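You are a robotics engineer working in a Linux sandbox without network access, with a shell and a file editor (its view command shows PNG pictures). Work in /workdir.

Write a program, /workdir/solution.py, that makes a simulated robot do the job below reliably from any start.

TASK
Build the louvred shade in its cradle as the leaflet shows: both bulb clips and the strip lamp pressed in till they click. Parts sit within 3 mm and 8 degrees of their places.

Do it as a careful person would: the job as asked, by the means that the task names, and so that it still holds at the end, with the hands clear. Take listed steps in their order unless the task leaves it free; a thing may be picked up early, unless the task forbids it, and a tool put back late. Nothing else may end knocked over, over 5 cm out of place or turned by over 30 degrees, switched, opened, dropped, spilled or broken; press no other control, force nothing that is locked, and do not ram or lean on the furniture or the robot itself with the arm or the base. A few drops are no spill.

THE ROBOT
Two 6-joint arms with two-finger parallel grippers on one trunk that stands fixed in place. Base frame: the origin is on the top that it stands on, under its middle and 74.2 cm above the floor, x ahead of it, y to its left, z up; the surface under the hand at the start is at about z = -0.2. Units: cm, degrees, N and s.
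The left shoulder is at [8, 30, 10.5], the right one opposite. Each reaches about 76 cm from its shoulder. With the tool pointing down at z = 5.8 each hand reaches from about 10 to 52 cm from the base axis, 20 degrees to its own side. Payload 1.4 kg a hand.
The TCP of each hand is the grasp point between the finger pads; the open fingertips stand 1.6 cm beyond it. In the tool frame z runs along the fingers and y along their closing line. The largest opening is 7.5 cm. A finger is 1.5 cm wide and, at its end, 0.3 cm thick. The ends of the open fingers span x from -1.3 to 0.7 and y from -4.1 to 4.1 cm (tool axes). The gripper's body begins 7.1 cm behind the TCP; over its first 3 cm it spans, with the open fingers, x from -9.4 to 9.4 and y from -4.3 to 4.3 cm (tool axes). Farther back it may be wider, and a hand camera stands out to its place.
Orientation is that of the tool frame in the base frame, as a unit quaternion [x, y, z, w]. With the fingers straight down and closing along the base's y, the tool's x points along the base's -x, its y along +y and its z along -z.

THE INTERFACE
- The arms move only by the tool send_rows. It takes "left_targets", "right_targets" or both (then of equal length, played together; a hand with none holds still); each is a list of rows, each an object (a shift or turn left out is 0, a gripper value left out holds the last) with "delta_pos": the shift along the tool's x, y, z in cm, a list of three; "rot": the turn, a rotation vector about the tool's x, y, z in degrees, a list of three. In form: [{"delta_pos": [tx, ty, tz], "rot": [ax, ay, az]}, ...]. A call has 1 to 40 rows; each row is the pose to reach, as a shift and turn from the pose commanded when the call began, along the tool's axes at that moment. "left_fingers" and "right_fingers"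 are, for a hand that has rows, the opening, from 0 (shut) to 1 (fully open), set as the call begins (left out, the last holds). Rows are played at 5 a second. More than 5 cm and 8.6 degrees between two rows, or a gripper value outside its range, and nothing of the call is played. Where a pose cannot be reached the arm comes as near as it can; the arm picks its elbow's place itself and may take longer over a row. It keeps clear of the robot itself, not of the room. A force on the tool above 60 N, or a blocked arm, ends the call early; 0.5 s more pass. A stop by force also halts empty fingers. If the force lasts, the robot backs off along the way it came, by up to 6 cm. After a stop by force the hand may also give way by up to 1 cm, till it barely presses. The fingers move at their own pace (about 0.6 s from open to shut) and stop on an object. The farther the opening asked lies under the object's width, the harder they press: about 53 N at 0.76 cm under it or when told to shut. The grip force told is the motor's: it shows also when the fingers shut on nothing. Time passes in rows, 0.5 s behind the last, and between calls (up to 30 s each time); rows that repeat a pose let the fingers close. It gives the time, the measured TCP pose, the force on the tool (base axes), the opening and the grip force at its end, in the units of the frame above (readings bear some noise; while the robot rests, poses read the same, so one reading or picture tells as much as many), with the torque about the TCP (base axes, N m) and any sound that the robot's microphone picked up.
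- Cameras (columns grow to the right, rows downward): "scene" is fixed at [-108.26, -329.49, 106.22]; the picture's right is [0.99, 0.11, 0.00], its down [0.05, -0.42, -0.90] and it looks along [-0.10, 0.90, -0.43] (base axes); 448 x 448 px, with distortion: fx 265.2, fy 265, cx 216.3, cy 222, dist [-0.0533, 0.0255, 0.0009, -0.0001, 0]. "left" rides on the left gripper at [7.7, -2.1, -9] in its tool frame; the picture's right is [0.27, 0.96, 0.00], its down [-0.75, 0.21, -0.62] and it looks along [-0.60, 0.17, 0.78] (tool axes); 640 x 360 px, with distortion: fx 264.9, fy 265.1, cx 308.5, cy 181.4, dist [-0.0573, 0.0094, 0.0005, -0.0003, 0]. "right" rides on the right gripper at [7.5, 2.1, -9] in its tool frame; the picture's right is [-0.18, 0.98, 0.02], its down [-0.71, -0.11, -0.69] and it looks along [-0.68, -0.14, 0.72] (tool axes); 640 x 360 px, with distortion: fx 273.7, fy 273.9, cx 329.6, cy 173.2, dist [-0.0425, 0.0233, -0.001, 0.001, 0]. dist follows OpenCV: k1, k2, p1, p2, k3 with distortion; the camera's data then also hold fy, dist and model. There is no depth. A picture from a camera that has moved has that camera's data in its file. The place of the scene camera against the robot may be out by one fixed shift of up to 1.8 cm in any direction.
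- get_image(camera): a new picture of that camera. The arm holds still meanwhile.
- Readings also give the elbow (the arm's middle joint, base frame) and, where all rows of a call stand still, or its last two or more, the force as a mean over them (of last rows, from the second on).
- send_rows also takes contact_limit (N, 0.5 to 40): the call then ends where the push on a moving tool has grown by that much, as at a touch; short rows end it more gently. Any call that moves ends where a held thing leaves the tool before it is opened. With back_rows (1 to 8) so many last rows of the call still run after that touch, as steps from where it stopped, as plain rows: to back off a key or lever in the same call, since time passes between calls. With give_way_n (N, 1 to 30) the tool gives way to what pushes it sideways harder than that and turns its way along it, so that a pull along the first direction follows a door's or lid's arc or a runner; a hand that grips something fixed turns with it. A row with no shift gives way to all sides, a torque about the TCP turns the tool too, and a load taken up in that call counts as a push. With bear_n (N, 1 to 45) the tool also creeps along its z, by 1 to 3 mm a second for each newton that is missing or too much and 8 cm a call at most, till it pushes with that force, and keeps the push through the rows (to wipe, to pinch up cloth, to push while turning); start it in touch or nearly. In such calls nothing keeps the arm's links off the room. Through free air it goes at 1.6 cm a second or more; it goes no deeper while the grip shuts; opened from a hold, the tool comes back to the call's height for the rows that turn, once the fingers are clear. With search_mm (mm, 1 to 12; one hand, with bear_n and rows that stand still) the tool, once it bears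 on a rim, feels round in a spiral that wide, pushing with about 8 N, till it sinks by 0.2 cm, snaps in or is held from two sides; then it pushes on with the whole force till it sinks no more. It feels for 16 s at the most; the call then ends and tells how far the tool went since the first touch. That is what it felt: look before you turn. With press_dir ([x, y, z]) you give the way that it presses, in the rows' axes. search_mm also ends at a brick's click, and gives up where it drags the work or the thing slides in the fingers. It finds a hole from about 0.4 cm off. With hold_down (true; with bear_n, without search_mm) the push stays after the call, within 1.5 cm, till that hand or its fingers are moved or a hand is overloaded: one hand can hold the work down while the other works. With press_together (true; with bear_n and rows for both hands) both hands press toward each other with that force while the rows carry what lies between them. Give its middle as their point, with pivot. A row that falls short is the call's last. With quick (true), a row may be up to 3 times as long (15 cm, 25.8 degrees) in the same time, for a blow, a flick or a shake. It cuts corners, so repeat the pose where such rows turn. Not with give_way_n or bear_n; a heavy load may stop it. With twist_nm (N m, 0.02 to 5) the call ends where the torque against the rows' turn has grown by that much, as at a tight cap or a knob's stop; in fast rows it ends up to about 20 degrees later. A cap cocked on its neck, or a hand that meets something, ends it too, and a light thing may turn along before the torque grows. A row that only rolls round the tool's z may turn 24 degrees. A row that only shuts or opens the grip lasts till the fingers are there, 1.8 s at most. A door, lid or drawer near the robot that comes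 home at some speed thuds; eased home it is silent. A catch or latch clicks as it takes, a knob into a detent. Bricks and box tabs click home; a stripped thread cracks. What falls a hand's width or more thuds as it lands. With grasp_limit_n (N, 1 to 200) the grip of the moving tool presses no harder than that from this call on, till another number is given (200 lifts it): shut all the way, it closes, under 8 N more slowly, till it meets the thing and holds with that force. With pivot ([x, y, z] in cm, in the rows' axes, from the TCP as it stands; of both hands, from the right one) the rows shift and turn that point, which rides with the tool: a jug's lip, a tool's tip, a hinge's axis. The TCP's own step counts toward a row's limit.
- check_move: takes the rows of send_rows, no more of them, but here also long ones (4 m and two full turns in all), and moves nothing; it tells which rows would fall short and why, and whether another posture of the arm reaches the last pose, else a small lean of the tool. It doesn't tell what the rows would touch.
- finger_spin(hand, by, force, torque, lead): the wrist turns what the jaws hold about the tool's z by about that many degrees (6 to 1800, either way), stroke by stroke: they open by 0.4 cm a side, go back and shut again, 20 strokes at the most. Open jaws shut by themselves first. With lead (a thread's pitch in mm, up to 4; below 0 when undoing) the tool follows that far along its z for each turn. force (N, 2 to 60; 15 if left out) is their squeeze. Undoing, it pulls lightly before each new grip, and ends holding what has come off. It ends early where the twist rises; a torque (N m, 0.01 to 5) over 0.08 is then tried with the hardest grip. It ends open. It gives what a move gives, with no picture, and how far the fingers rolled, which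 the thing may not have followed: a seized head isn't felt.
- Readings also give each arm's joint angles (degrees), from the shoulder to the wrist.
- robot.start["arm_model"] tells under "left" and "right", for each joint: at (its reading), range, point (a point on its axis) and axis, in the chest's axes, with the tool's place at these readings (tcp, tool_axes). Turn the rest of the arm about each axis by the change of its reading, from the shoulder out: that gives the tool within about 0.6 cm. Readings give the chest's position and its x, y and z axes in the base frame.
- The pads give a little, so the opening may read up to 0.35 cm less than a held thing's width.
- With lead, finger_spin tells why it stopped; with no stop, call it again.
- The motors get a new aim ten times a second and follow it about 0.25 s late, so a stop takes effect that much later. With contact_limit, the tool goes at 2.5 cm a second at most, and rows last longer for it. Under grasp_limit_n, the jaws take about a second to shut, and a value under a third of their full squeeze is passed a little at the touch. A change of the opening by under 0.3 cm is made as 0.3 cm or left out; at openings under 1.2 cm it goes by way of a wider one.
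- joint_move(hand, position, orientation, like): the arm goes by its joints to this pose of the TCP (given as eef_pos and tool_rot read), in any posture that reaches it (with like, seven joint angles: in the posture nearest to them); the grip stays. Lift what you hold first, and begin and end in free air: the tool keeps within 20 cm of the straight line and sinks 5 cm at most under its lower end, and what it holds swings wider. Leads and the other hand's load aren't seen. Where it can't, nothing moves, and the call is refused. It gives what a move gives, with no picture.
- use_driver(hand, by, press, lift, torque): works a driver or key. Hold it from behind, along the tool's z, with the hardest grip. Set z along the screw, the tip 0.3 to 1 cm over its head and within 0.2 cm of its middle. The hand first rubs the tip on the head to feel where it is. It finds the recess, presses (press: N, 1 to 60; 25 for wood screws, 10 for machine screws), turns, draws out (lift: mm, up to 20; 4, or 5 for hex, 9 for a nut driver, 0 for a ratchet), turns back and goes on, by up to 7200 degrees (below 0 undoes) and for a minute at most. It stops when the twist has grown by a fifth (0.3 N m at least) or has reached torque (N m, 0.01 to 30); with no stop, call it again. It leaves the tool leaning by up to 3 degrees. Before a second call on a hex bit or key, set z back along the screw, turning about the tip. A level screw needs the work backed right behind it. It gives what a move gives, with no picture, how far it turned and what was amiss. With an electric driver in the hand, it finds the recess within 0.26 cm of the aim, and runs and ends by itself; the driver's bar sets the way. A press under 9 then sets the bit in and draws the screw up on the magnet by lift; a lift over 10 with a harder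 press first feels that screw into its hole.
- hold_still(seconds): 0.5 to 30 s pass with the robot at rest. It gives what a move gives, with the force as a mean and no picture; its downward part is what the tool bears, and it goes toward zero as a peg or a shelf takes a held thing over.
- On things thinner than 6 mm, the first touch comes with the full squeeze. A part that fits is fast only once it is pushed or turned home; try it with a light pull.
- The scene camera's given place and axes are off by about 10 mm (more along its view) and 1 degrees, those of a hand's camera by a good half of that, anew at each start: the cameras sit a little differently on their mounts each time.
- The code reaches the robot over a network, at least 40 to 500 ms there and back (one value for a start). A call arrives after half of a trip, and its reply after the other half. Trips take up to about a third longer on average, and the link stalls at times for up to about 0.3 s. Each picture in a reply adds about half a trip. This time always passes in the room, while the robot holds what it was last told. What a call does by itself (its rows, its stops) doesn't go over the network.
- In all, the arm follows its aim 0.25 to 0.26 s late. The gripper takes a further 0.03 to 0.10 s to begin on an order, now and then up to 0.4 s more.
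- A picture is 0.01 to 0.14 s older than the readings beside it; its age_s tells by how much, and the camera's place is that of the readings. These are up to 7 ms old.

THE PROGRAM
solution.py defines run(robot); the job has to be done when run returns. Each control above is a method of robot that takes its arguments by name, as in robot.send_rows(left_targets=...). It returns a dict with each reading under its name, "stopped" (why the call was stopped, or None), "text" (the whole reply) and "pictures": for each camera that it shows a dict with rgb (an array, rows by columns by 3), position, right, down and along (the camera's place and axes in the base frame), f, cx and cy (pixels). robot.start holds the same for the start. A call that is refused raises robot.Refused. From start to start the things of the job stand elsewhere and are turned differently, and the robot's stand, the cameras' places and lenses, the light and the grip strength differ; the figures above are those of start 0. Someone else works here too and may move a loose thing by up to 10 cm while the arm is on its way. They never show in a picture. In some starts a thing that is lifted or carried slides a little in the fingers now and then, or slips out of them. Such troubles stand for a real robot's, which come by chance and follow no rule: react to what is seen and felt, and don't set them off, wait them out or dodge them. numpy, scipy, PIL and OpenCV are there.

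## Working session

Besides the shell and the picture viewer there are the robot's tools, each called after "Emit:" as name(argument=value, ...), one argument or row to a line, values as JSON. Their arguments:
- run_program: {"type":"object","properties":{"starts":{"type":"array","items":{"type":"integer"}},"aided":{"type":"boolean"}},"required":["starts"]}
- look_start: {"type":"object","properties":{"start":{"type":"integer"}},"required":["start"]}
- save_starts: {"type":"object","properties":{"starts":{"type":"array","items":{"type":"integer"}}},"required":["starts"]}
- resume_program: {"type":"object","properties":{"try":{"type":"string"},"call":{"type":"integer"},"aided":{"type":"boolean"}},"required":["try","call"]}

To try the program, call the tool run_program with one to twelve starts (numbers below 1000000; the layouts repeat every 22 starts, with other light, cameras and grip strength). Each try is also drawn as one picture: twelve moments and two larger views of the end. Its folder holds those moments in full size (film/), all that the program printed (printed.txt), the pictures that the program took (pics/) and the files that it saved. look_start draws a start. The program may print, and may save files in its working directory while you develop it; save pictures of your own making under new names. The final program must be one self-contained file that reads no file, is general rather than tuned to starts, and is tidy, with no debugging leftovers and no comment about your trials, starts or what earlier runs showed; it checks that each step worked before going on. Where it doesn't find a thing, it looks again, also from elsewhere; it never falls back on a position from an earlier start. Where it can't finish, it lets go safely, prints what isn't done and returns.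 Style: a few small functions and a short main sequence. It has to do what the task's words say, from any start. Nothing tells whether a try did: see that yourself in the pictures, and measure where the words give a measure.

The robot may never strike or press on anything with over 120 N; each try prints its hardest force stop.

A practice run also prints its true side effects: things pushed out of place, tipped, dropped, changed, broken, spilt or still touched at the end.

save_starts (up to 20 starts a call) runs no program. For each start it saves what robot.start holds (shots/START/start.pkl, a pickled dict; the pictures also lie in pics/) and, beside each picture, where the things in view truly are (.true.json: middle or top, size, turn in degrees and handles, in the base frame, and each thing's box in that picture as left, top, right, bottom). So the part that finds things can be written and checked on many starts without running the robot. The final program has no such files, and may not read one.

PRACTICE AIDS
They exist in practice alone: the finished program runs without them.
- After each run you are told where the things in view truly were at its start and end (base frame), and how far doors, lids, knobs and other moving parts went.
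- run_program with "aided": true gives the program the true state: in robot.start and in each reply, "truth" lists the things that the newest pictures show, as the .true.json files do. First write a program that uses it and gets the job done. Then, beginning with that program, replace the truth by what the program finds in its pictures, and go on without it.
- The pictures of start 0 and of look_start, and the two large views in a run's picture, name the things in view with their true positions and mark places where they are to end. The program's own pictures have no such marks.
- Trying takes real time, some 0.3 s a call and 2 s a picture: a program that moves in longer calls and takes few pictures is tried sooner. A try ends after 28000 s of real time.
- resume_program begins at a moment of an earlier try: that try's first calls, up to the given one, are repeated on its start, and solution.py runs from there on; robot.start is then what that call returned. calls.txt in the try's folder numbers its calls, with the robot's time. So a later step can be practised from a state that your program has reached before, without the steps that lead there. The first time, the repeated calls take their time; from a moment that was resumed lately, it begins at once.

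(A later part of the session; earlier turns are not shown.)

```bash
cd /workdir && ls -la . src dev runs && wc -l src/*.py dev/*.py && cat src/a_geom.py src/b_shapes.py src/d_kin.py
```

```text
.:
total 44
drwxr-xr-x  8 agent agent 4096 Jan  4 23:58 .
drwxr-xr-x 22 root  root  4096 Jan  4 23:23 ..
drwxr-xr-x  2 agent agent 4096 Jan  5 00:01 dev
drwxr-xr-x  2 agent agent 4096 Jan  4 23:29 pics
drwxr-xr-x  7 agent agent 4096 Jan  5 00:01 runs
drwxr-xr-x 22 agent agent 4096 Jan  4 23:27 shots
-rw-r--r--  1 agent agent 9979 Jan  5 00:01 solution.py
drwxr-xr-x  2 agent agent 4096 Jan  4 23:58 src
drwxr-xr-x  3 agent agent 4096 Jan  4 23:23 start0

dev:
total 2060
drwxr-xr-x 2 agent agent    4096 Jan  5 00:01 .
drwxr-xr-x 8 agent agent    4096 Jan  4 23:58 ..
-rw-r--r-- 1 agent agent    3421 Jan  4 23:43 base0.py
-rw-r--r-- 1 agent agent   14216 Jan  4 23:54 cams0.pkl
-rw-r--r-- 1 agent agent    1021 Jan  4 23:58 core.py
-rw-r--r-- 1 agent agent    2478 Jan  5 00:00 geo.py
-rw-r--r-- 1 agent agent  461029 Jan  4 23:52 mask0.pkl
-rw-r--r-- 1 agent agent 1521388 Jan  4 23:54 match0.pkl
-rw-r--r-- 1 agent agent     469 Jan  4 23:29 mont.py
-rw-r--r-- 1 agent agent    1884 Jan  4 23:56 ortho.py
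-rw-r--r-- 1 agent agent    2029 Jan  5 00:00 par.pkl
-rw-r--r-- 1 agent agent    2149 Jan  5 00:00 par1.pkl
-rw-r--r-- 1 agent agent    2372 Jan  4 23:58 params.py
-rw-r--r-- 1 agent agent    1722 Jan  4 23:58 pfit.py
-rw-r--r-- 1 agent agent    3320 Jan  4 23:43 plan1.py
-rw-r--r-- 1 agent agent     902 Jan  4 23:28 s1.py
-rw-r--r-- 1 agent agent    4595 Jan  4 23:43 s2.py
-rw-r--r-- 1 agent agent    1303 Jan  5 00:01 s3.py
-rw-r--r-- 1 agent agent    2257 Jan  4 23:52 sfm1.py
-rw-r--r-- 1 agent agent    4149 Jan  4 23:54 sfm2.py
-rw-r--r-- 1 agent agent    3442 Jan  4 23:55 sfm3.py
-rw-r--r-- 1 agent agent    1415 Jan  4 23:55 show.py
-rw-r--r-- 1 agent agent   14479 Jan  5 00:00 state1.pkl
-rw-r--r-- 1 agent agent    1387 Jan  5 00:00 t1.py

runs:
total 28
drwxr-xr-x 7 agent agent 4096 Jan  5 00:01 .
drwxr-xr-x 8 agent agent 4096 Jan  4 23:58 ..
drwxr-xr-x 3 agent agent 4096 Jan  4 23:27 002_start1
drwxr-xr-x 4 agent agent 4096 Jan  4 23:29 003_start0
drwxr-xr-x 4 agent agent 4096 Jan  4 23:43 004_start0
drwxr-xr-x 4 agent agent 4096 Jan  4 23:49 005_start0
drwxr-xr-x 4 agent agent 4096 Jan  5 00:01 006_start0

src:
total 40
drwxr-xr-x 2 agent agent  4096 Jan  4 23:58 .
drwxr-xr-x 8 agent agent  4096 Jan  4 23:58 ..
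-rw-r--r-- 1 agent agent  1631 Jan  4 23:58 a_geom.py
-rw-r--r-- 1 agent agent  4560 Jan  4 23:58 b_shapes.py
-rw-r--r-- 1 agent agent  3624 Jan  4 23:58 d_kin.py
-rw-r--r-- 1 agent agent  3003 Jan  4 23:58 e_view.py
-rw-r--r-- 1 agent agent 10819 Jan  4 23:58 f_world.py
   72 src/a_geom.py
  103 src/b_shapes.py
   74 src/d_kin.py
   58 src/e_view.py
  227 src/f_world.py
   71 dev/base0.py
   16 dev/core.py
   43 dev/geo.py
   11 dev/mont.py
   29 dev/ortho.py
   25 dev/params.py
   35 dev/pfit.py
   70 dev/plan1.py
   15 dev/s1.py
   28 dev/s2.py
   22 dev/s3.py
   43 dev/sfm1.py
   75 dev/sfm2.py
   67 dev/sfm3.py
   25 dev/show.py
   19 dev/t1.py
 1128 total
"""Builds the louvred lampshade: trough, reflector, two clips, lamp, two cheeks, six louvres.

The arms calibrate themselves from overlapping hand-camera pictures. Solid models of the parts are
fitted to the edges in the pictures, and one filter keeps arms, cameras and parts consistent.
Units: cm, degrees, N.
"""
import itertools

import cv2
import numpy as np
from scipy.spatial import ConvexHull
from scipy.spatial.transform import Rotation


class Trouble(Exception):
    """A step did not work."""


# ---------------------------------------------------------------- poses

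def pose(p=(0, 0, 0), R=None):
    T = np.eye(4)
    T[:3, 3] = p
    if R is not None:
        T[:3, :3] = R
    return T


def shift(x=0., y=0., z=0.):
    return pose((x, y, z))


def twist(v):
    """The pose made of the shift v[:3] and the rotation vector v[3:]."""
    return pose(v[:3], cv2.Rodrigues(np.radians(v[3:]))[0])


def untwist(T):
    return np.r_[T[:3, 3], Rotation.from_matrix(T[:3, :3]).as_rotvec(degrees=True)]


def turn(axis, angle):
    i, j = {'x': (1, 2), 'y': (2, 0), 'z': (0, 1)}[axis]
    c, s = np.cos(np.radians(angle)), np.sin(np.radians(angle))
    T = np.eye(4)
    T[i, i], T[i, j], T[j, i], T[j, j] = c, -s, s, c
    return T


def inv(T):
    return pose(-T[:3, :3].T @ T[:3, 3], T[:3, :3].T)


def apply(T, points):
    return points @ T[:3, :3].T + T[:3, 3]


def norm(v):
    return np.sqrt(np.sum(np.square(v), -1))


def unit(v):
    return v / (norm(v)[..., None] + 1e-12)


def cross(a, b):
    return a[..., [1, 2, 0]] * b[..., [2, 0, 1]] - a[..., [2, 0, 1]] * b[..., [1, 2, 0]]


DOWN = turn('y', 180)


# ---------------------------------------------------------------- solid models

def hull(vertices):
    """Face planes of a convex solid, and its edges as (start, end, normal, normal)."""
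    h = ConvexHull(vertices)
    planes = h.equations[np.unique(h.equations.round(4) + 0., axis=0, return_index=True)[1]]
    edges = []
    for i, k in itertools.product(range(len(h.simplices)), range(3)):
        j = h.neighbors[i, k]
        if i < j and h.equations[i, :3] @ h.equations[j, :3] < 0.995:
            a, b = np.delete(h.simplices[i], k)
            edges.append((h.points[a], h.points[b], h.equations[i, :3], h.equations[j, :3]))
    return planes, edges


def along(a, b, step):
    n = max(1, round(norm(b - a) / step))
    return a + (b - a) * ((np.arange(n) + 0.5) / n)[:, None]


class Shape:
    """A union of convex solids, with points strung along the edges that a camera can see.

    rings are flat outlines on upward faces; plain solids hide and obstruct but show no edges.
    """

    def __init__(self, solids, rings=(), plain=(), step=0.15):
        self.solids = [np.array(s, float) for s in (*solids, *plain)]
        hulls = [hull(s) for s in self.solids]
        self.planes = np.vstack([p for p, _ in hulls]).astype(np.float32)
        self.first = np.cumsum([0] + [len(p) for p, _ in hulls[:-1]])
        self.corners = np.vstack(self.solids)
        self.low, self.high = self.corners.min(0), self.corners.max(0)
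        self.step = step
        rows, skin = [np.zeros((0, 12))], [self.corners]
        for i, (_, edges) in enumerate(hulls):
            for a, b, n1, n2 in edges:
                skin.append(along(a, b, 0.7))
                if i < len(solids):
                    p = along(a, b, step)
                    p = p[np.delete(self.distances(p), i, 1).min(1, initial=1) > 0.02]
                    rows.append(np.c_[p, np.tile(np.r_[unit(b - a), n1, n2], (len(p), 1))])
        for ring in rings:
            tangent = unit(np.roll(ring, 1, 0) - np.roll(ring, -1, 0))
            rows.append(np.c_[ring, tangent, np.tile([0, 0, 1, 0, 0, 0], (len(ring), 1))])
        self.points, self.tangents, self.n1, self.n2 = np.split(np.vstack(rows), 4, 1)
        self.sharp = np.sum(self.n1 * self.n2, 1) < 0.6
        skin = np.vstack(skin)
        self.skin = skin[np.unique(np.round(skin / 0.4), axis=0, return_index=True)[1]]

    def heights(self, points):
        return points.astype(np.float32) @ self.planes[:, :3].T + self.planes[:, 3]

    def distances(self, points):
        """How far each point lies outside each solid (negative: inside)."""
        return np.maximum.reduceat(self.heights(points), self.first, axis=1)

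    def clearance(self, points, reach):
        near = points[np.all((points > self.low - reach) & (points < self.high + reach), 1)]
        return min(reach, self.distances(near).min()) if len(near) else reach

    def hides(self, eye, points, margin):
        """Which of the points lie behind the shape, grown by margin, as seen from eye."""
        ends = (np.array([self.low - 0.2, self.high + 0.2]) - eye)[:, None] / (points - eye + 1e-9)
        hit = np.maximum(ends.min(0).max(1), 0) < np.minimum(ends.max(0).min(1), 1)
        if hit.any():
            a, b = self.heights(eye[None]) - margin, self.heights(points[hit]) - margin
            t = a / (a - b + np.float32(1e-12))
            enter = np.maximum.reduceat(np.where(a >= b, t, 0), self.first, axis=1)
            leave = np.minimum.reduceat(np.where(a < b, t, 1), self.first, axis=1)
            hit[hit] = (enter < leave).any(1)
        return hit

    def facing(self, eye):
        """Indices of the edge points on outlines and on sharp edges turned towards eye."""
        f1, f2 = (np.sum((eye - self.points) * n, 1) > 0 for n in (self.n1, self.n2))
        return np.nonzero((f1 != f2) | (f1 & self.sharp))[0]


def box(xs, ys, zs):
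    return np.array(list(itertools.product(xs, ys, zs)), float)


def slab(xs, outline):
    """An outline in the y-z plane, extruded along x."""
    return np.array([(x, y, z) for x in xs for y, z in outline], float)


def circle(x, y, z, r, n=12):
    a = np.arange(n) * 2 * np.pi / n
    return np.c_[x + r * np.cos(a), y + r * np.sin(a), np.full(n, z)]


def rod(*sections):
    """A round solid along x, from (x, radius) pairs."""
    return np.vstack([circle(0, 0, x, r, 20)[:, ::-1] for x, r in sections])


def mirrored(axes, *solids):
    signs = itertools.product(*[(1, -1) if a in axes else (1,) for a in 'xyz'])
    return [s * sign for sign in signs for s in solids]


# ---------------------------------------------------------------- kinematics

UPPER_ARM, FOREARM, WRIST, CRANK = 26.4, 25.224, 7.4, 13.76
TOOL = np.array([4.4, 0, 16.63])
LINKS = [((0, 0, 0), 'z', 0), ((2, 0, 0), 'y', 0), ((0, 0, UPPER_ARM), 'y', -CRANK),
         ((0, 0, FOREARM), 'y', CRANK), ((0, 0, WRIST), 'x', 0), ((0, 0, 0), 'z', 0)]
MASSES = np.array([0, 1.4, 1.0, 0.45, 0.4, 0.7])
MASS_CENTRES = np.array([0, 13, 12, 6, 1, 7.])
LOWEST = np.array([-148, -88, 16, -88, -88, -118.])
HIGHEST = np.array([148, 118, 175, 88, 88, 118.])
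STIFFNESS = np.radians([80, 80, 80, 10, 10, 10])    # N m per degree


class Chain:
    """The joints of one arm, with the same sense of turning for both arms."""

    def __init__(self, side):
        self.side = side
        self.sign = 1 if side == 'right' else -1
        self.base = np.array([6, -30 * self.sign, 10.5])

    def links(self, q):
        frames, T = [], pose(self.base)
        for (offset, axis, bias), angle in zip(LINKS, q):
            step = turn(axis, angle + bias)
            step[:3, 3] = offset
            T = T @ step
            frames.append(T)
        return np.array(frames)

    def tool(self, q):
        return self.links(q)[-1] @ pose(TOOL)

    def screws(self, q, about=np.zeros(3)):
        """Per joint, the shift of the point `about` and the turn that one radian gives (6 x 6)."""
        frames = self.links(q)
        axes = frames[range(6), :3, ['xyz'.index(axis) for _, axis, _ in LINKS]]
        return np.c_[cross(axes, about - frames[:, :3, 3]), axes].T

    def weight(self, q):
        """The torque of the arm's own weight on each joint (N m)."""
        frames = self.links(q)
        force = np.outer(MASSES, [0, 0, -9.81])
        centre = frames[:, :3, 3] + frames[:, :3, 2] * MASS_CENTRES[:, None]
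        wrench = np.cumsum(np.c_[force, cross(centre, force)][::-1], 0)[::-1]
        return np.sum(wrench * self.screws(q).T, 1) / 100

    def solve(self, T):
        """Joint angles for tool poses (... x 4 x 4), and how many degrees they keep off the limits."""
        R = T[..., :3, :3]
        w = T[..., :3, 3] - R @ TOOL - self.base
        heading = np.arctan2(w[..., 1], w[..., 0])
        c, s = np.cos(heading)[..., None], np.sin(heading)[..., None]
        ahead, aside = c * R[..., 0, :] + s * R[..., 1, :], c * R[..., 1, :] - s * R[..., 0, :]
        pitch = np.arctan2(ahead[..., 2], R[..., 2, 2]) % (2 * np.pi)
        r, z = norm(w[..., :2]) - 2 - WRIST * np.sin(pitch), w[..., 2] - WRIST * np.cos(pitch)
        stretch = (r * r + z * z - UPPER_ARM ** 2 - FOREARM ** 2) / (2 * UPPER_ARM * FOREARM)
        elbow = np.arccos(np.clip(stretch, -1, 1))
        shoulder = np.arctan2(r, z) - np.arctan2(FOREARM * np.sin(elbow), UPPER_ARM + FOREARM * np.cos(elbow))
        q = np.degrees(np.stack([heading, shoulder, elbow, pitch - shoulder - elbow,
                                 -np.arcsin(np.clip(aside[..., 2], -1, 1)),
                                 np.arctan2(aside[..., 0], aside[..., 1])], -1)) + [0, 0, CRANK, -CRANK, 0, 0]
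        room = np.minimum(q - LOWEST, HIGHEST - q).min(-1) - 100 * np.maximum(stretch - 1, 0)
        return q, room

    def read(self, reply):
        """Joint angles from a reply, sharpened by its finer reading of the tool's position."""
        j = reply[self.side + '_joint angles']
        q = np.array([self.sign * j[0], j[1], j[3], j[4], self.sign * (j[5] - 90), self.sign * j[6]])
        p = self.tool(q)[:3, 3]
        J = np.radians(self.screws(q, p)[:3])
        return q + J.T @ np.linalg.solve(J @ J.T + 0.03 * np.eye(3), reply[self.side + '_eef_pos'] - p)
```

```bash
cd /workdir && cat src/e_view.py src/f_world.py
```

```text
# ---------------------------------------------------------------- pictures

OPPONENT = np.float32([[0.33, 0.34, 0.33], [0.9, -0.9, 0], [0.35, 0.35, -0.7]])


def sample(image, uv):
    uv = uv.astype(np.float32)
    out = cv2.remap(image, uv.reshape(len(uv), -1, 2), None, cv2.INTER_LINEAR)
    return out.reshape(uv.shape[:-1] + image.shape[2:])


class View:
    """One picture of a hand camera, with the state of both arms when it was taken."""

    def __init__(self, side, picture, postures):
        self.side, self.postures = side, postures
        self.rgb = np.asarray(picture['rgb'], np.uint8)
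        self.focal = np.array([picture['f'], picture.get('fy', picture['f'])])
        self.centre = np.array([picture['cx'], picture['cy']])
        self.lens = np.array(picture.get('dist', [0] * 5), float)
        self.size = np.array(self.rgb.shape[1::-1])
        self.wobble = np.zeros(12)
        self.colour = cv2.GaussianBlur(self.rgb.astype(np.float32) @ OPPONENT.T, (0, 0), 0.6)
        self.slopes = [cv2.Sobel(self.colour, cv2.CV_32F, *d, scale=1 / 8) for d in ((1, 0), (0, 1))]
        self.grain = np.percentile(norm(self.slopes[0][::3, ::3]), 40) + 0.15

    def pixels(self, points):
        """Where points, given in the camera's axes, show in the picture."""
        xy = np.clip(points[..., :2] / np.maximum(points[..., 2:], 0.01), -1.8, 1.8)
        k1, k2, p1, p2, _ = self.lens
        r2 = np.minimum(np.sum(xy * xy, -1, keepdims=True), 3)
        bend = 1 + k1 * r2 + k2 * r2 * r2 + 2 * (xy @ [p2, p1])[..., None]
        return (xy * bend + r2 * [p2, p1]) * self.focal + self.centre

    def shows(self, points):
        uv = self.pixels(points)
        return (points[..., 2] > 2) & np.all((uv > 3) & (uv < self.size - 4), -1)

    def rays(self, uv):
        xy = cv2.undistortPoints(((uv - self.centre) / self.focal)[:, None], np.eye(3), self.lens)
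        return unit(np.c_[xy[:, 0], np.ones(len(uv))])

    def edges_near(self, uv, normal, reach):
        """Offsets (px) and clearness (0 to 1) of the picture's edges along each point's normal."""
        tangent = normal[:, ::-1] * [1, -1]
        steps = np.arange(-reach - 1, reach + 2)
        grid = (uv[:, None, None] + steps[:, None, None] * normal[:, None, None]
                + np.array([-1.5, 0, 1.5])[:, None] * tangent[:, None, None])
        gx, gy = (sample(g, grid).mean(2) for g in self.slopes)
        across, lengthwise = (norm(gx * d[:, :1, None] + gy * d[:, 1:, None]) for d in (normal, tangent))
        left, mid, right = across[:, :-2], across[:, 1:-1], across[:, 2:]
        strength = np.maximum(mid - 1.5 * lengthwise[:, 1:-1], 0) * ((mid > left) & (mid >= right))
        offset = steps[1:-1] + np.clip(0.5 * (right - left) / (2 * mid - left - right + 1e-6), -0.5, 0.5)
        clear = strength ** 2 / (strength ** 2 + (3 * self.grain) ** 2)
        best = np.argsort(-clear, 1)[:, :2 + reach // 2]
        return np.take_along_axis(offset, best, 1), np.take_along_axis(clear, best, 1)


# ---------------------------------------------------------------- the estimate of arms and things

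SIDES = ('left', 'right')
# Errors of an arm: joint offsets, sag per N m, gear play, shift of its base, camera mount, finger gap.
OFFSET, SAG, PLAY, BASE, MOUNT, GAP = (slice(*s) for s in ((0, 6), (6, 12), (12, 18), (18, 21), (21, 27), (27, 28)))
ARM_MEAN = np.r_[[0] * 6, [0.04] * 3, [0.25] * 3, [0.13] * 6, [0] * 10]
ARM_SPREAD = np.r_[[1.5] * 3, [3] * 3, [0.03] * 3, [0.15] * 3, [0.08] * 6, [0.3] * 3, [0.5] * 3, [0.5] * 3, 0.03]
WOBBLE = np.tile([0.04, 0.04, 0.04, 0.08, 0.08, 0.08], 2)    # joint error of a single picture


def spin_matrix(T):
    """How shifts and turns (degrees) along the axes of T move a body, about the origin (6 x 6)."""
    R = T[:3, :3]
    return np.block([[R, np.radians(cross(T[:3, 3], R.T).T)], [np.zeros((3, 3)), np.radians(R)]])


class Body:
    """A thing whose pose is kept relative to its parent: another body, a hand's side, or None."""

    def __init__(self, name, shape, index):
        self.name, self.shape, self.index = name, shape, index
        self.parent = self.home = None


class Jaw:
    """A finger, or with no direction the body of the gripper."""

    def __init__(self, side, direction, shape):
        self.side, self.direction, self.shape = side, direction, shape


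class World:
    """Mean and covariance of the arms' errors, the kit's scale and the poses of the bodies."""

    def __init__(self):
        self.chains = {side: Chain(side) for side in SIDES}
        self.mounts, self.postures, self.bodies = {}, {}, []
        self.x = np.r_[1, ARM_MEAN, ARM_MEAN]
        self.P = np.diag(np.r_[0.05, ARM_SPREAD, ARM_SPREAD] ** 2)
        self.errors = {side: 1 + len(ARM_MEAN) * i + np.arange(len(ARM_MEAN)) for i, side in enumerate(SIDES)}
        self.jaws = [Jaw(side, d, shape) for side in SIDES for d, shape in HAND.items()]

    def add(self, name, shape):
        self.bodies.append(Body(name, shape, len(self.x) + np.arange(6)))
        self.x = np.pad(self.x, (0, 6))
        self.P = np.pad(self.P, (0, 6))
        self.P[-6:, -6:] = np.eye(6)
        return self.bodies[-1]

    def put(self, body, parent, T, spread):
        """Takes the body to be at T (base frame), riding on parent, give or take spread (its own axes)."""
        body.parent, body.home = parent, inv(self.pose(parent)) @ T
        self.x[body.index] = 0
        self.P[body.index, :] = self.P[:, body.index] = 0
        self.loosen(body, spread)

    def loosen(self, body, spread):
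        self.P[body.index, body.index] += np.square(spread)

    def spread(self, body):
        return np.sqrt(self.P[body.index, body.index])

    def save(self):
        return self.x.copy(), self.P.copy(), [(b.parent, b.home) for b in self.bodies]

    def restore(self, saved):
        self.x, self.P = saved[0].copy(), saved[1].copy()
        for body, (parent, home) in zip(self.bodies, saved[2]):
            body.parent, body.home = parent, home

    @property
    def scale(self):
        return self.x[0]

    def size(self, thing):
        return self.scale if isinstance(thing, Body) else 1

    def solids(self):
        return [b for b in self.bodies if b.home is not None and b.shape] + self.jaws

    def true_joints(self, side, q, load):
        e = self.x[self.errors[side]]
        return q + e[OFFSET] + e[SAG] * load + e[PLAY] * np.tanh(load / 0.2)

    def linearise(self, thing, view=None):
        """Pose of a thing, and its motion per unit of the state and of the view's wobble."""
        if isinstance(thing, Body):
            T, J = self.linearise(thing.parent, view)
            T = T @ thing.home @ pose(self.x[thing.index[:3]])
            J[:, thing.index] = spin_matrix(T)
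            return T @ twist(self.x[thing.index] * [0, 0, 0, 1, 1, 1]), J
        postures = view.postures if view else self.postures
        if isinstance(thing, Jaw):
            T, J = self.linearise(thing.side, view)
            i = self.errors[thing.side][GAP][0]
            J[:3, i] = T[:3, 1] * thing.direction / 2
            return T @ shift(y=thing.direction * (postures[thing.side][2] + self.x[i]) / 2), J
        J = np.zeros((6, len(self.x) + 12))
        if thing is None:
            return np.eye(4), J
        q, load, _ = postures[thing]
        index, own = self.errors[thing], 6 * SIDES.index(thing) + np.arange(6)
        q = self.true_joints(thing, q, load) + (view.wobble[own] if view else 0)
        S = np.radians(self.chains[thing].screws(q, -self.x[index[BASE]]))
        J[:, index[OFFSET]] = J[:, len(self.x) + own] = S
        J[:, index[SAG]], J[:, index[PLAY]], J[:3, index[BASE]] = S * load, S * np.tanh(load / 0.2), np.eye(3)
        return pose(self.x[index[BASE]]) @ self.chains[thing].tool(q), J

    def pose(self, thing, view=None):
        return self.linearise(thing, view)[0]

    def mount(self, side):
        return self.mounts[side] @ twist(self.x[self.errors[side][MOUNT]])

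    def camera(self, view):
        T, J = self.linearise(view.side, view)
        T = T @ self.mount(view.side)
        J[:, self.errors[view.side][MOUNT]] = spin_matrix(T)
        return T, J

    def in_sight(self, view, points, own=None, solids=None):
        """Which of the points are in the picture and not hidden."""
        C = self.camera(view)[0]
        seen = view.shows(apply(inv(C), points))
        for thing in self.solids() if solids is None else solids:
            if seen.any():
                back, size = inv(self.pose(thing, view)), self.size(thing)
                margin = 0.06 if isinstance(thing, Jaw) and thing is not own else -0.02
                seen[seen] = ~thing.shape.hides(apply(back, C[:3, 3]) / size, apply(back, points[seen]) / size, margin)
        return seen

    def adjust(self, views, measure, blurs):
        """Moves the estimate to agree with the views. measure(blur) gives the evidence for one round."""
        n, prior, certainty = len(self.x), self.x.copy(), np.linalg.inv(self.P)
        columns = {v: np.r_[:n, n + 12 * i:n + 12 * i + 12] for i, v in enumerate(views)}
        for blur in blurs:
            evidence = measure(blur)
            for fade in (1, 0.8, 0.6):
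                H = np.diag(np.r_[np.zeros(n), np.tile(WOBBLE ** -2, len(views))])
                H[:n, :n] = certainty
                g = H @ np.concatenate([prior - self.x] + [-v.wobble for v in views])
                cameras = {v: self.camera(v) for v in views}
                for item in evidence:
                    rows, misses, motions = item.equations(self, cameras, blur * fade)
                    A = np.zeros((rows.shape[1], len(H)))
                    for view, motion in motions:
                        A[:, columns[view]] += motion
                    used = np.nonzero(A.any(0))[0]
                    A = A[:, used]
                    H[np.ix_(used, used)] += A.T @ (rows.T @ rows) @ A
                    g[used] += A.T @ (rows.T @ misses)
                step = np.linalg.solve(H, g)
                self.x = self.x + step[:n]
                for view in views:
                    view.wobble = view.wobble + step[columns[view][n:]]
        self.P = np.linalg.inv(H)[:n, :n]

    def fit(self, views, things, blurs=(4, 2, 1.2)):
        def measure(blur):
            outlines = [Outline(self, v, t, int(2.5 * blur) + 1) for v in views for t in things]
            return [o for o in outlines if len(o.points) > 5]
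        self.adjust(views, measure, blurs)

    def support(self, views, thing):
        """How well the pictures bear out the thing's edges (0 by chance, 1 at best), and on how many points."""
        marks = np.concatenate([Outline(self, v, thing, 6).marks() for v in views])
        return marks.sum() / (len(marks) + 5), len(marks)


class Outline:
    """Evidence: the visible edge points of a thing in one view, and the picture's edges near them."""

    def __init__(self, world, view, thing, reach):
        self.view, self.thing = view, thing
        shape, size = thing.shape, world.size(thing)
        T = world.pose(thing, view)
        M = inv(world.camera(view)[0]) @ T
        i = shape.facing(inv(M)[:3, 3] / size)
        uv = view.pixels(apply(M, shape.points[i] * size))
        run = view.pixels(apply(M, (shape.points[i] + shape.tangents[i] * shape.step) * size)) - uv
        keep = np.diff(np.cumsum(np.minimum(norm(run) / 3, 1)).astype(int), prepend=0) > 0
        keep[keep] = world.in_sight(view, apply(T, shape.points[i[keep]] * size), thing)
        self.points, self.uv, self.normal = shape.points[i[keep]], uv[keep], unit(run[keep])[:, ::-1] * [1, -1]
        self.offset = self.clear = np.zeros((0, 1))
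        if keep.any():
            self.offset, self.clear = view.edges_near(self.uv, self.normal, reach)

    def marks(self):
        hit = np.max(self.clear * np.exp(-0.5 * self.offset ** 2), 1)
        return hit - 0.2 * (self.clear.sum(1) - hit)

    def equations(self, world, cameras, blur):
        (C, camera_motion), (T, motion) = cameras[self.view], world.linearise(self.thing, self.view)
        arm = self.points @ T[:3, :3].T
        points = arm * world.size(self.thing) + T[:3, 3]
        local = apply(inv(C), points)
        miss = self.offset - np.sum((self.view.pixels(local) - self.uv) * self.normal, 1)[:, None]
        odds = self.clear * np.exp(-0.5 * (miss / blur) ** 2)
        total = odds.sum(1) + 1e-9
        trust = total / (total + 0.25)
        weight = np.sqrt(trust / (1.5 + trust.sum() / 100)) / max(0.6 * blur, 0.6)
        slope = self.normal * self.view.focal / local[:, 2:]
        slope = np.c_[slope, -np.sum(slope * local[:, :2], 1) / local[:, 2]] @ C[:3, :3].T
        rows = np.c_[slope, cross(points, slope), np.sum(slope * arm, 1)]
        growth = np.eye(1, motion.shape[1]) * isinstance(self.thing, Body)
        return (rows * weight[:, None], np.sum(odds * miss, 1) / total * weight,
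                [(self.view, np.vstack([motion - camera_motion, growth]))])


class Overlap:
    """Evidence: rays of two views that point at the same spots, and so have to meet."""

    def __init__(self, views, rays):
        self.views, self.rays = views, rays

    def equations(self, world, cameras, blur):
        (A, motion_a), (B, motion_b) = (cameras[v] for v in self.views)
        a, b, t = self.rays[0] @ A[:3, :3].T, self.rays[1] @ B[:3, :3].T, A[:3, 3] - B[:3, 3]
        per_pixel = np.hypot(norm(cross(a, t)), norm(cross(b, t))) / self.views[0].focal[0]
        n = cross(a, b)
        miss = n @ t / per_pixel
        n -= np.outer(n @ t, t) / (t @ t)
        weight = 1 / (1 + (miss / blur) ** 2) / max(blur, 0.6)
        rows = np.c_[n, cross(a, cross(b, t)) + cross(A[:3, 3], n)] * (weight / per_pixel)[:, None]
        return rows, -miss * weight, list(zip(self.views, (motion_a, -motion_b)))
```

```bash
cd /workdir && cat dev/core.py dev/show.py dev/params.py dev/sfm1.py
```

```text
import sys,pickle,time,glob,os; sys.path.insert(0,'/workdir/dev')
os.environ.setdefault('OPENBLAS_NUM_THREADS','1')
from show import *
for f in sorted(glob.glob('/workdir/src/*.py')): exec(compile(open(f).read(),f,'exec'))
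np.set_printoptions(precision=2,suppress=True,linewidth=200)
def overlay(world,view,things=None,z=2,g=0.6,crop=None):
    im=cv2.resize(bright(view.rgb,g),None,fx=z,fy=z,interpolation=cv2.INTER_CUBIC); U=[]
    for t in things or world.solids():
        o=Outline(world,view,t,6); U.append(o.uv)
        for (u,v),m in zip(o.uv,o.marks()):
            cv2.circle(im,(int((u+.5)*z),int((v+.5)*z)),1 if z>1.5 else 0,(0,255,0) if m>0.3 else (255,0,255),-1)
    if crop:
        U=np.vstack(U); c=(U.max(0)+U.min(0))/2 if len(U) else view.size/2
        x,y=np.clip(c*z-np.array(crop)/2,0,np.array(im.shape[1::-1])-crop).astype(int); im=im[y:y+crop[1],x:x+crop[0]]
    return im
def campose(p): return pose(p['position'],Rotation.from_matrix(np.array([p['right'],p['down'],p['along']]).T).as_matrix())
import numpy as np, cv2
def bright(rgb,g=0.6):
    return (255*(rgb/255.)**g).astype(np.uint8)
def montage(ims,out,cols=4,sc=1.0,labels=None,flip=True):
    T=[]
    for i,im in enumerate(ims):
        if flip: im=im[::-1,::-1]
        im=np.ascontiguousarray(cv2.resize(np.ascontiguousarray(im),None,fx=sc,fy=sc,interpolation=cv2.INTER_AREA if sc<1 else cv2.INTER_CUBIC))
        cv2.putText(im,str(labels[i] if labels is not None else i),(3,14),0,0.5,(255,255,0),1)
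        T.append(im)
    h=max(t.shape[0] for t in T); w=max(t.shape[1] for t in T)
    W=np.zeros((h*((len(T)+cols-1)//cols),w*cols,3),np.uint8)
    for i,t in enumerate(T): W[i//cols*h:i//cols*h+t.shape[0],i%cols*w:i%cols*w+t.shape[1]]=t
    cv2.imwrite(out,W[...,::-1])
def undist(p):
    K=np.array([[p['f'],0,p['cx']],[0,p['fy'],p['cy']],[0,0,1]])
    return cv2.undistort(p['rgb'],K,np.array(p['dist']))
def gridcrop(im,x,y,w,h,z,step=20):
    o=cv2.resize(np.ascontiguousarray(im[y:y+h,x:x+w]),None,fx=z,fy=z,interpolation=cv2.INTER_CUBIC)
    for u in range((x+step-1)//step*step,x+w,step):
        cv2.putText(o,str(u),(int((u-x+.5)*z)-10,o.shape[0]-3),0,0.35,(0,255,255),1)
        for v in range((y+step-1)//step*step,y+h,step):
            cv2.circle(o,(int((u-x+.5)*z),int((v-y+.5)*z)),1,(0,255,255),-1)
    for v in range((y+step-1)//step*step,y+h,step): cv2.putText(o,str(v),(0,int((v-y+.5)*z)+3),0,0.35,(0,255,255),1)
    return o
def f_trough(L=14,W=4.2,t=.3,H=5.6,zs=4.4,zc=4.4,p=3.2,sw=.15,c0=12.6,c1=13.55,R=2.2,px=11.05,pr=.24,ph=1.2,ph2=1.4,fl=.3):
    arc=[(np.sin(a),np.cos(a)) for a in np.radians(np.arange(0,91,18))]
    bend=[slab((-L,L),[(W-R+r*s,R-r*c) for s,c in pair for r in (R,R-t)]) for pair in zip(arc,arc[1:])]
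    cuts=[(p/2+sw,1.5*p-sw),(1.5*p+sw,2.5*p-sw),(2.5*p+sw,c0),(c1,L)]
    return ([box((-L,L),(R-W,W-R),(0,t))]+mirrored('y',*bend,box((-L,L),(W-t,W),(R,zs)),box((sw-p/2,p/2-sw),(W-t,W),(zs,H)))+mirrored('xy',*[box(c,(W-t,W),(zs,H)) for c in cuts])
      +mirrored('x',np.vstack([circle(px,0,t,pr),circle(px,0,ph,pr),circle(px,0,ph2,pr*.6)])),[])
def f_cradle(L=15.2,W=5.5,H=1.0,p0=7.3,p1=9.5,pi=4.3,po=5.5,ph=4.2,pc=3.5,pt=4.7,e0=14.15,e1=15.1,ew=2.5,eh=2.6,ec=2.1,et=14.5,sx=12.45,sy=4.55,sr=.33):
    return ([box((-L,L),(-W,W),(0,H))]+mirrored('xy',slab((p0,p1),[(pi,H),(po,H),(po,ph),(pt,ph),(pi,pc)]))+mirrored('x',slab((-ew,ew),[(e0,H),(e1,H),(e1,eh),(et,eh),(e0,ec)])[:,[1,0,2]]),
      [circle(x,y,H,sr) for x in (-sx,0,sx) for y in (-sy,sy)])
def f_reflector(L=12.4,W=1.6,t=.12,wl=9.55,wy=2.42,wz=1.35,hx=11.05,hr=.36):
    return ([box((-L,L),(-W,W),(0,t))]+mirrored('y',slab((-wl,wl),[(W,0),(wy,wz-.06),(wy-.1,wz),(W-.07,t)])),mirrored('x',circle(hx,0,t,hr)))
def f_clip(T=.88,W=1.4,H=2.9,b=1.2,i=.68):
    return ([box((-T,T),(-W,W),(0,b))]+mirrored('y',box((-T,T),(i,W),(b,H))),[])
def f_lamp(L=11.6,r=.55,l0=9.75,r0=.9,l1=9.4,R=1.25):
    return ([rod((-l0,r0),(-l1,R),(l1,R),(l0,r0))]+mirrored('x',rod((l0,r),(L,r))),[])
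def f_louvre(t=.1,W=4.7,H=2.9,c=.3):
    return ([np.vstack(mirrored('y',slab((-t,t),[(W,0),(W,H-c),(W-c,H)])))],[])
def f_cheek(t=.4,W=4.7,H=6.6,c=.6,w=3.8,zs=4.0,R=1.9):
    return ([np.vstack(mirrored('y',slab((-t,t),o))) for o in ([(W,zs),(W,H-c),(W-c,H)],[(w-R,0),(w-R*.5,R*.134),(w-R*.134,R*.5),(w,R),(w,zs)])],[])
def f_rack(L=12.4,W=4.1,H=.4,l=12.3,y0=2.5,y1=3.4,h=1.6):
    return ([box((-L,L),(-W,W),(0,H))]+mirrored('y',box((-l,l),(y0,y1),(H,h))),[])
def f_finger(z0=1.45,f0=.65,b0=-.4,i0=.02,t0=.26,z1=-1.5,t1=.65,z2=-4.7,f2=.68,b2=-6.3,i2=.33,t2=2.75):
    k=(z1-z0)/(z2-z0); f1=f0+k*(f2-f0); b1=b0+k*(b2-b0); i1=i0+k*(i2-i0)
    S=[box((b0,f0),(i0,t0),(z0,)),box((b1,f1),(i1,t1),(z1,)),box((b2,f2),(i2,t2),(z2,))]
    return ([np.vstack(S[:2]),np.vstack(S[1:])],[],[np.vstack([S[2],box((-8.3,f2),(i2+.1,3.0),(-7.1,))])])
import sys; sys.path.insert(0,'dev')
from base0 import *; from show import *
np.set_printoptions(precision=2,suppress=True,linewidth=200)
log=[e for e in pickle.load(open('runs/005_start0/log.pkl','rb'))]
ids=[i for i,e in enumerate(log) if e['tag']=='view' or i in (41,92)]
mask={}
for h,i in (('left',41),('right',92)):
    st=np.array([cv2.GaussianBlur(log[j]['pic']['rgb'],(0,0),1.5).astype(np.float32) for j in ids if log[j]['h']==h])
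    sat=(st.max(3)-st.min(3))/(st.max(3)+10)
    m=(np.percentile(sat,80,axis=0)<0.25).astype(np.uint8); m[:110]=0
    m=cv2.morphologyEx(m,cv2.MORPH_OPEN,np.ones((5,5)))
    mask[h]=1-cv2.dilate(m,np.ones((15,15)))
montage([bright(log[i]['pic']['rgb'])//(2-mask[h][...,None]) for h,i in (('left',41),('right',92))],'pics/m.png',2)
pickle.dump(mask,open('dev/mask0.pkl','wb'))
sift=cv2.SIFT_create(1500,contrastThreshold=0.012,edgeThreshold=8)
F={}
for i in ids:
    p=log[i]['pic']; g=cv2.cvtColor(bright(p['rgb'],0.6),cv2.COLOR_RGB2GRAY)
    k,d=sift.detectAndCompute(g,mask[log[i]['h']])
    K=np.array([[p['f'],0,p['cx']],[0,p['fy'],p['cy']],[0,0,1]])
    xy=cv2.undistortPoints(np.array([x.pt for x in k])[:,None]-0.25,K,np.array(p['dist']))[:,0]
    d=np.sqrt(d/d.sum(1,keepdims=True))
    F[i]=(xy,d)
print([len(F[i][0]) for i in ids])
M=[]
for a in ids:
    for b in ids:
        if b<=a: continue
        S=F[a][1]@F[b][1].T; j=S.argmax(1); s=np.sqrt(np.maximum(0,2-2*np.sort(S,1)[:,-2:]))
        ok=(s[:,1]<0.8*s[:,0])&(S.argmax(0)[j]==np.arange(len(j)))
        ia=np.nonzero(ok)[0]; ib=j[ok]
        if len(ia)<12: continue
        E,inl=cv2.findEssentialMat(F[a][0][ia],F[b][0][ib],np.eye(3),cv2.USAC_MAGSAC,0.999,1.0/270)
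        if inl is None or inl.sum()<12: continue
        inl=inl.ravel()>0
        A,B=campose(log[a]['pic']),campose(log[b]['pic'])
        ra=np.c_[F[a][0][ia],np.ones(len(ia))]@A[:3,:3].T; rb=np.c_[F[b][0][ib],np.ones(len(ia))]@B[:3,:3].T
        n=np.cross(ra,rb); n/=np.linalg.norm(n,axis=1)[:,None]
        inl&=np.abs(n@(A[:3,3]-B[:3,3]))<5
        if inl.sum()>=12: M.append((a,b,ia[inl],ib[inl]))
print(len(M),sum(len(m[2]) for m in M))
print({i:sum(len(m[2]) for m in M if i in m[:2]) for i in ids})
pickle.dump(({i:F[i][0] for i in ids},M),open('dev/match0.pkl','wb'))
```

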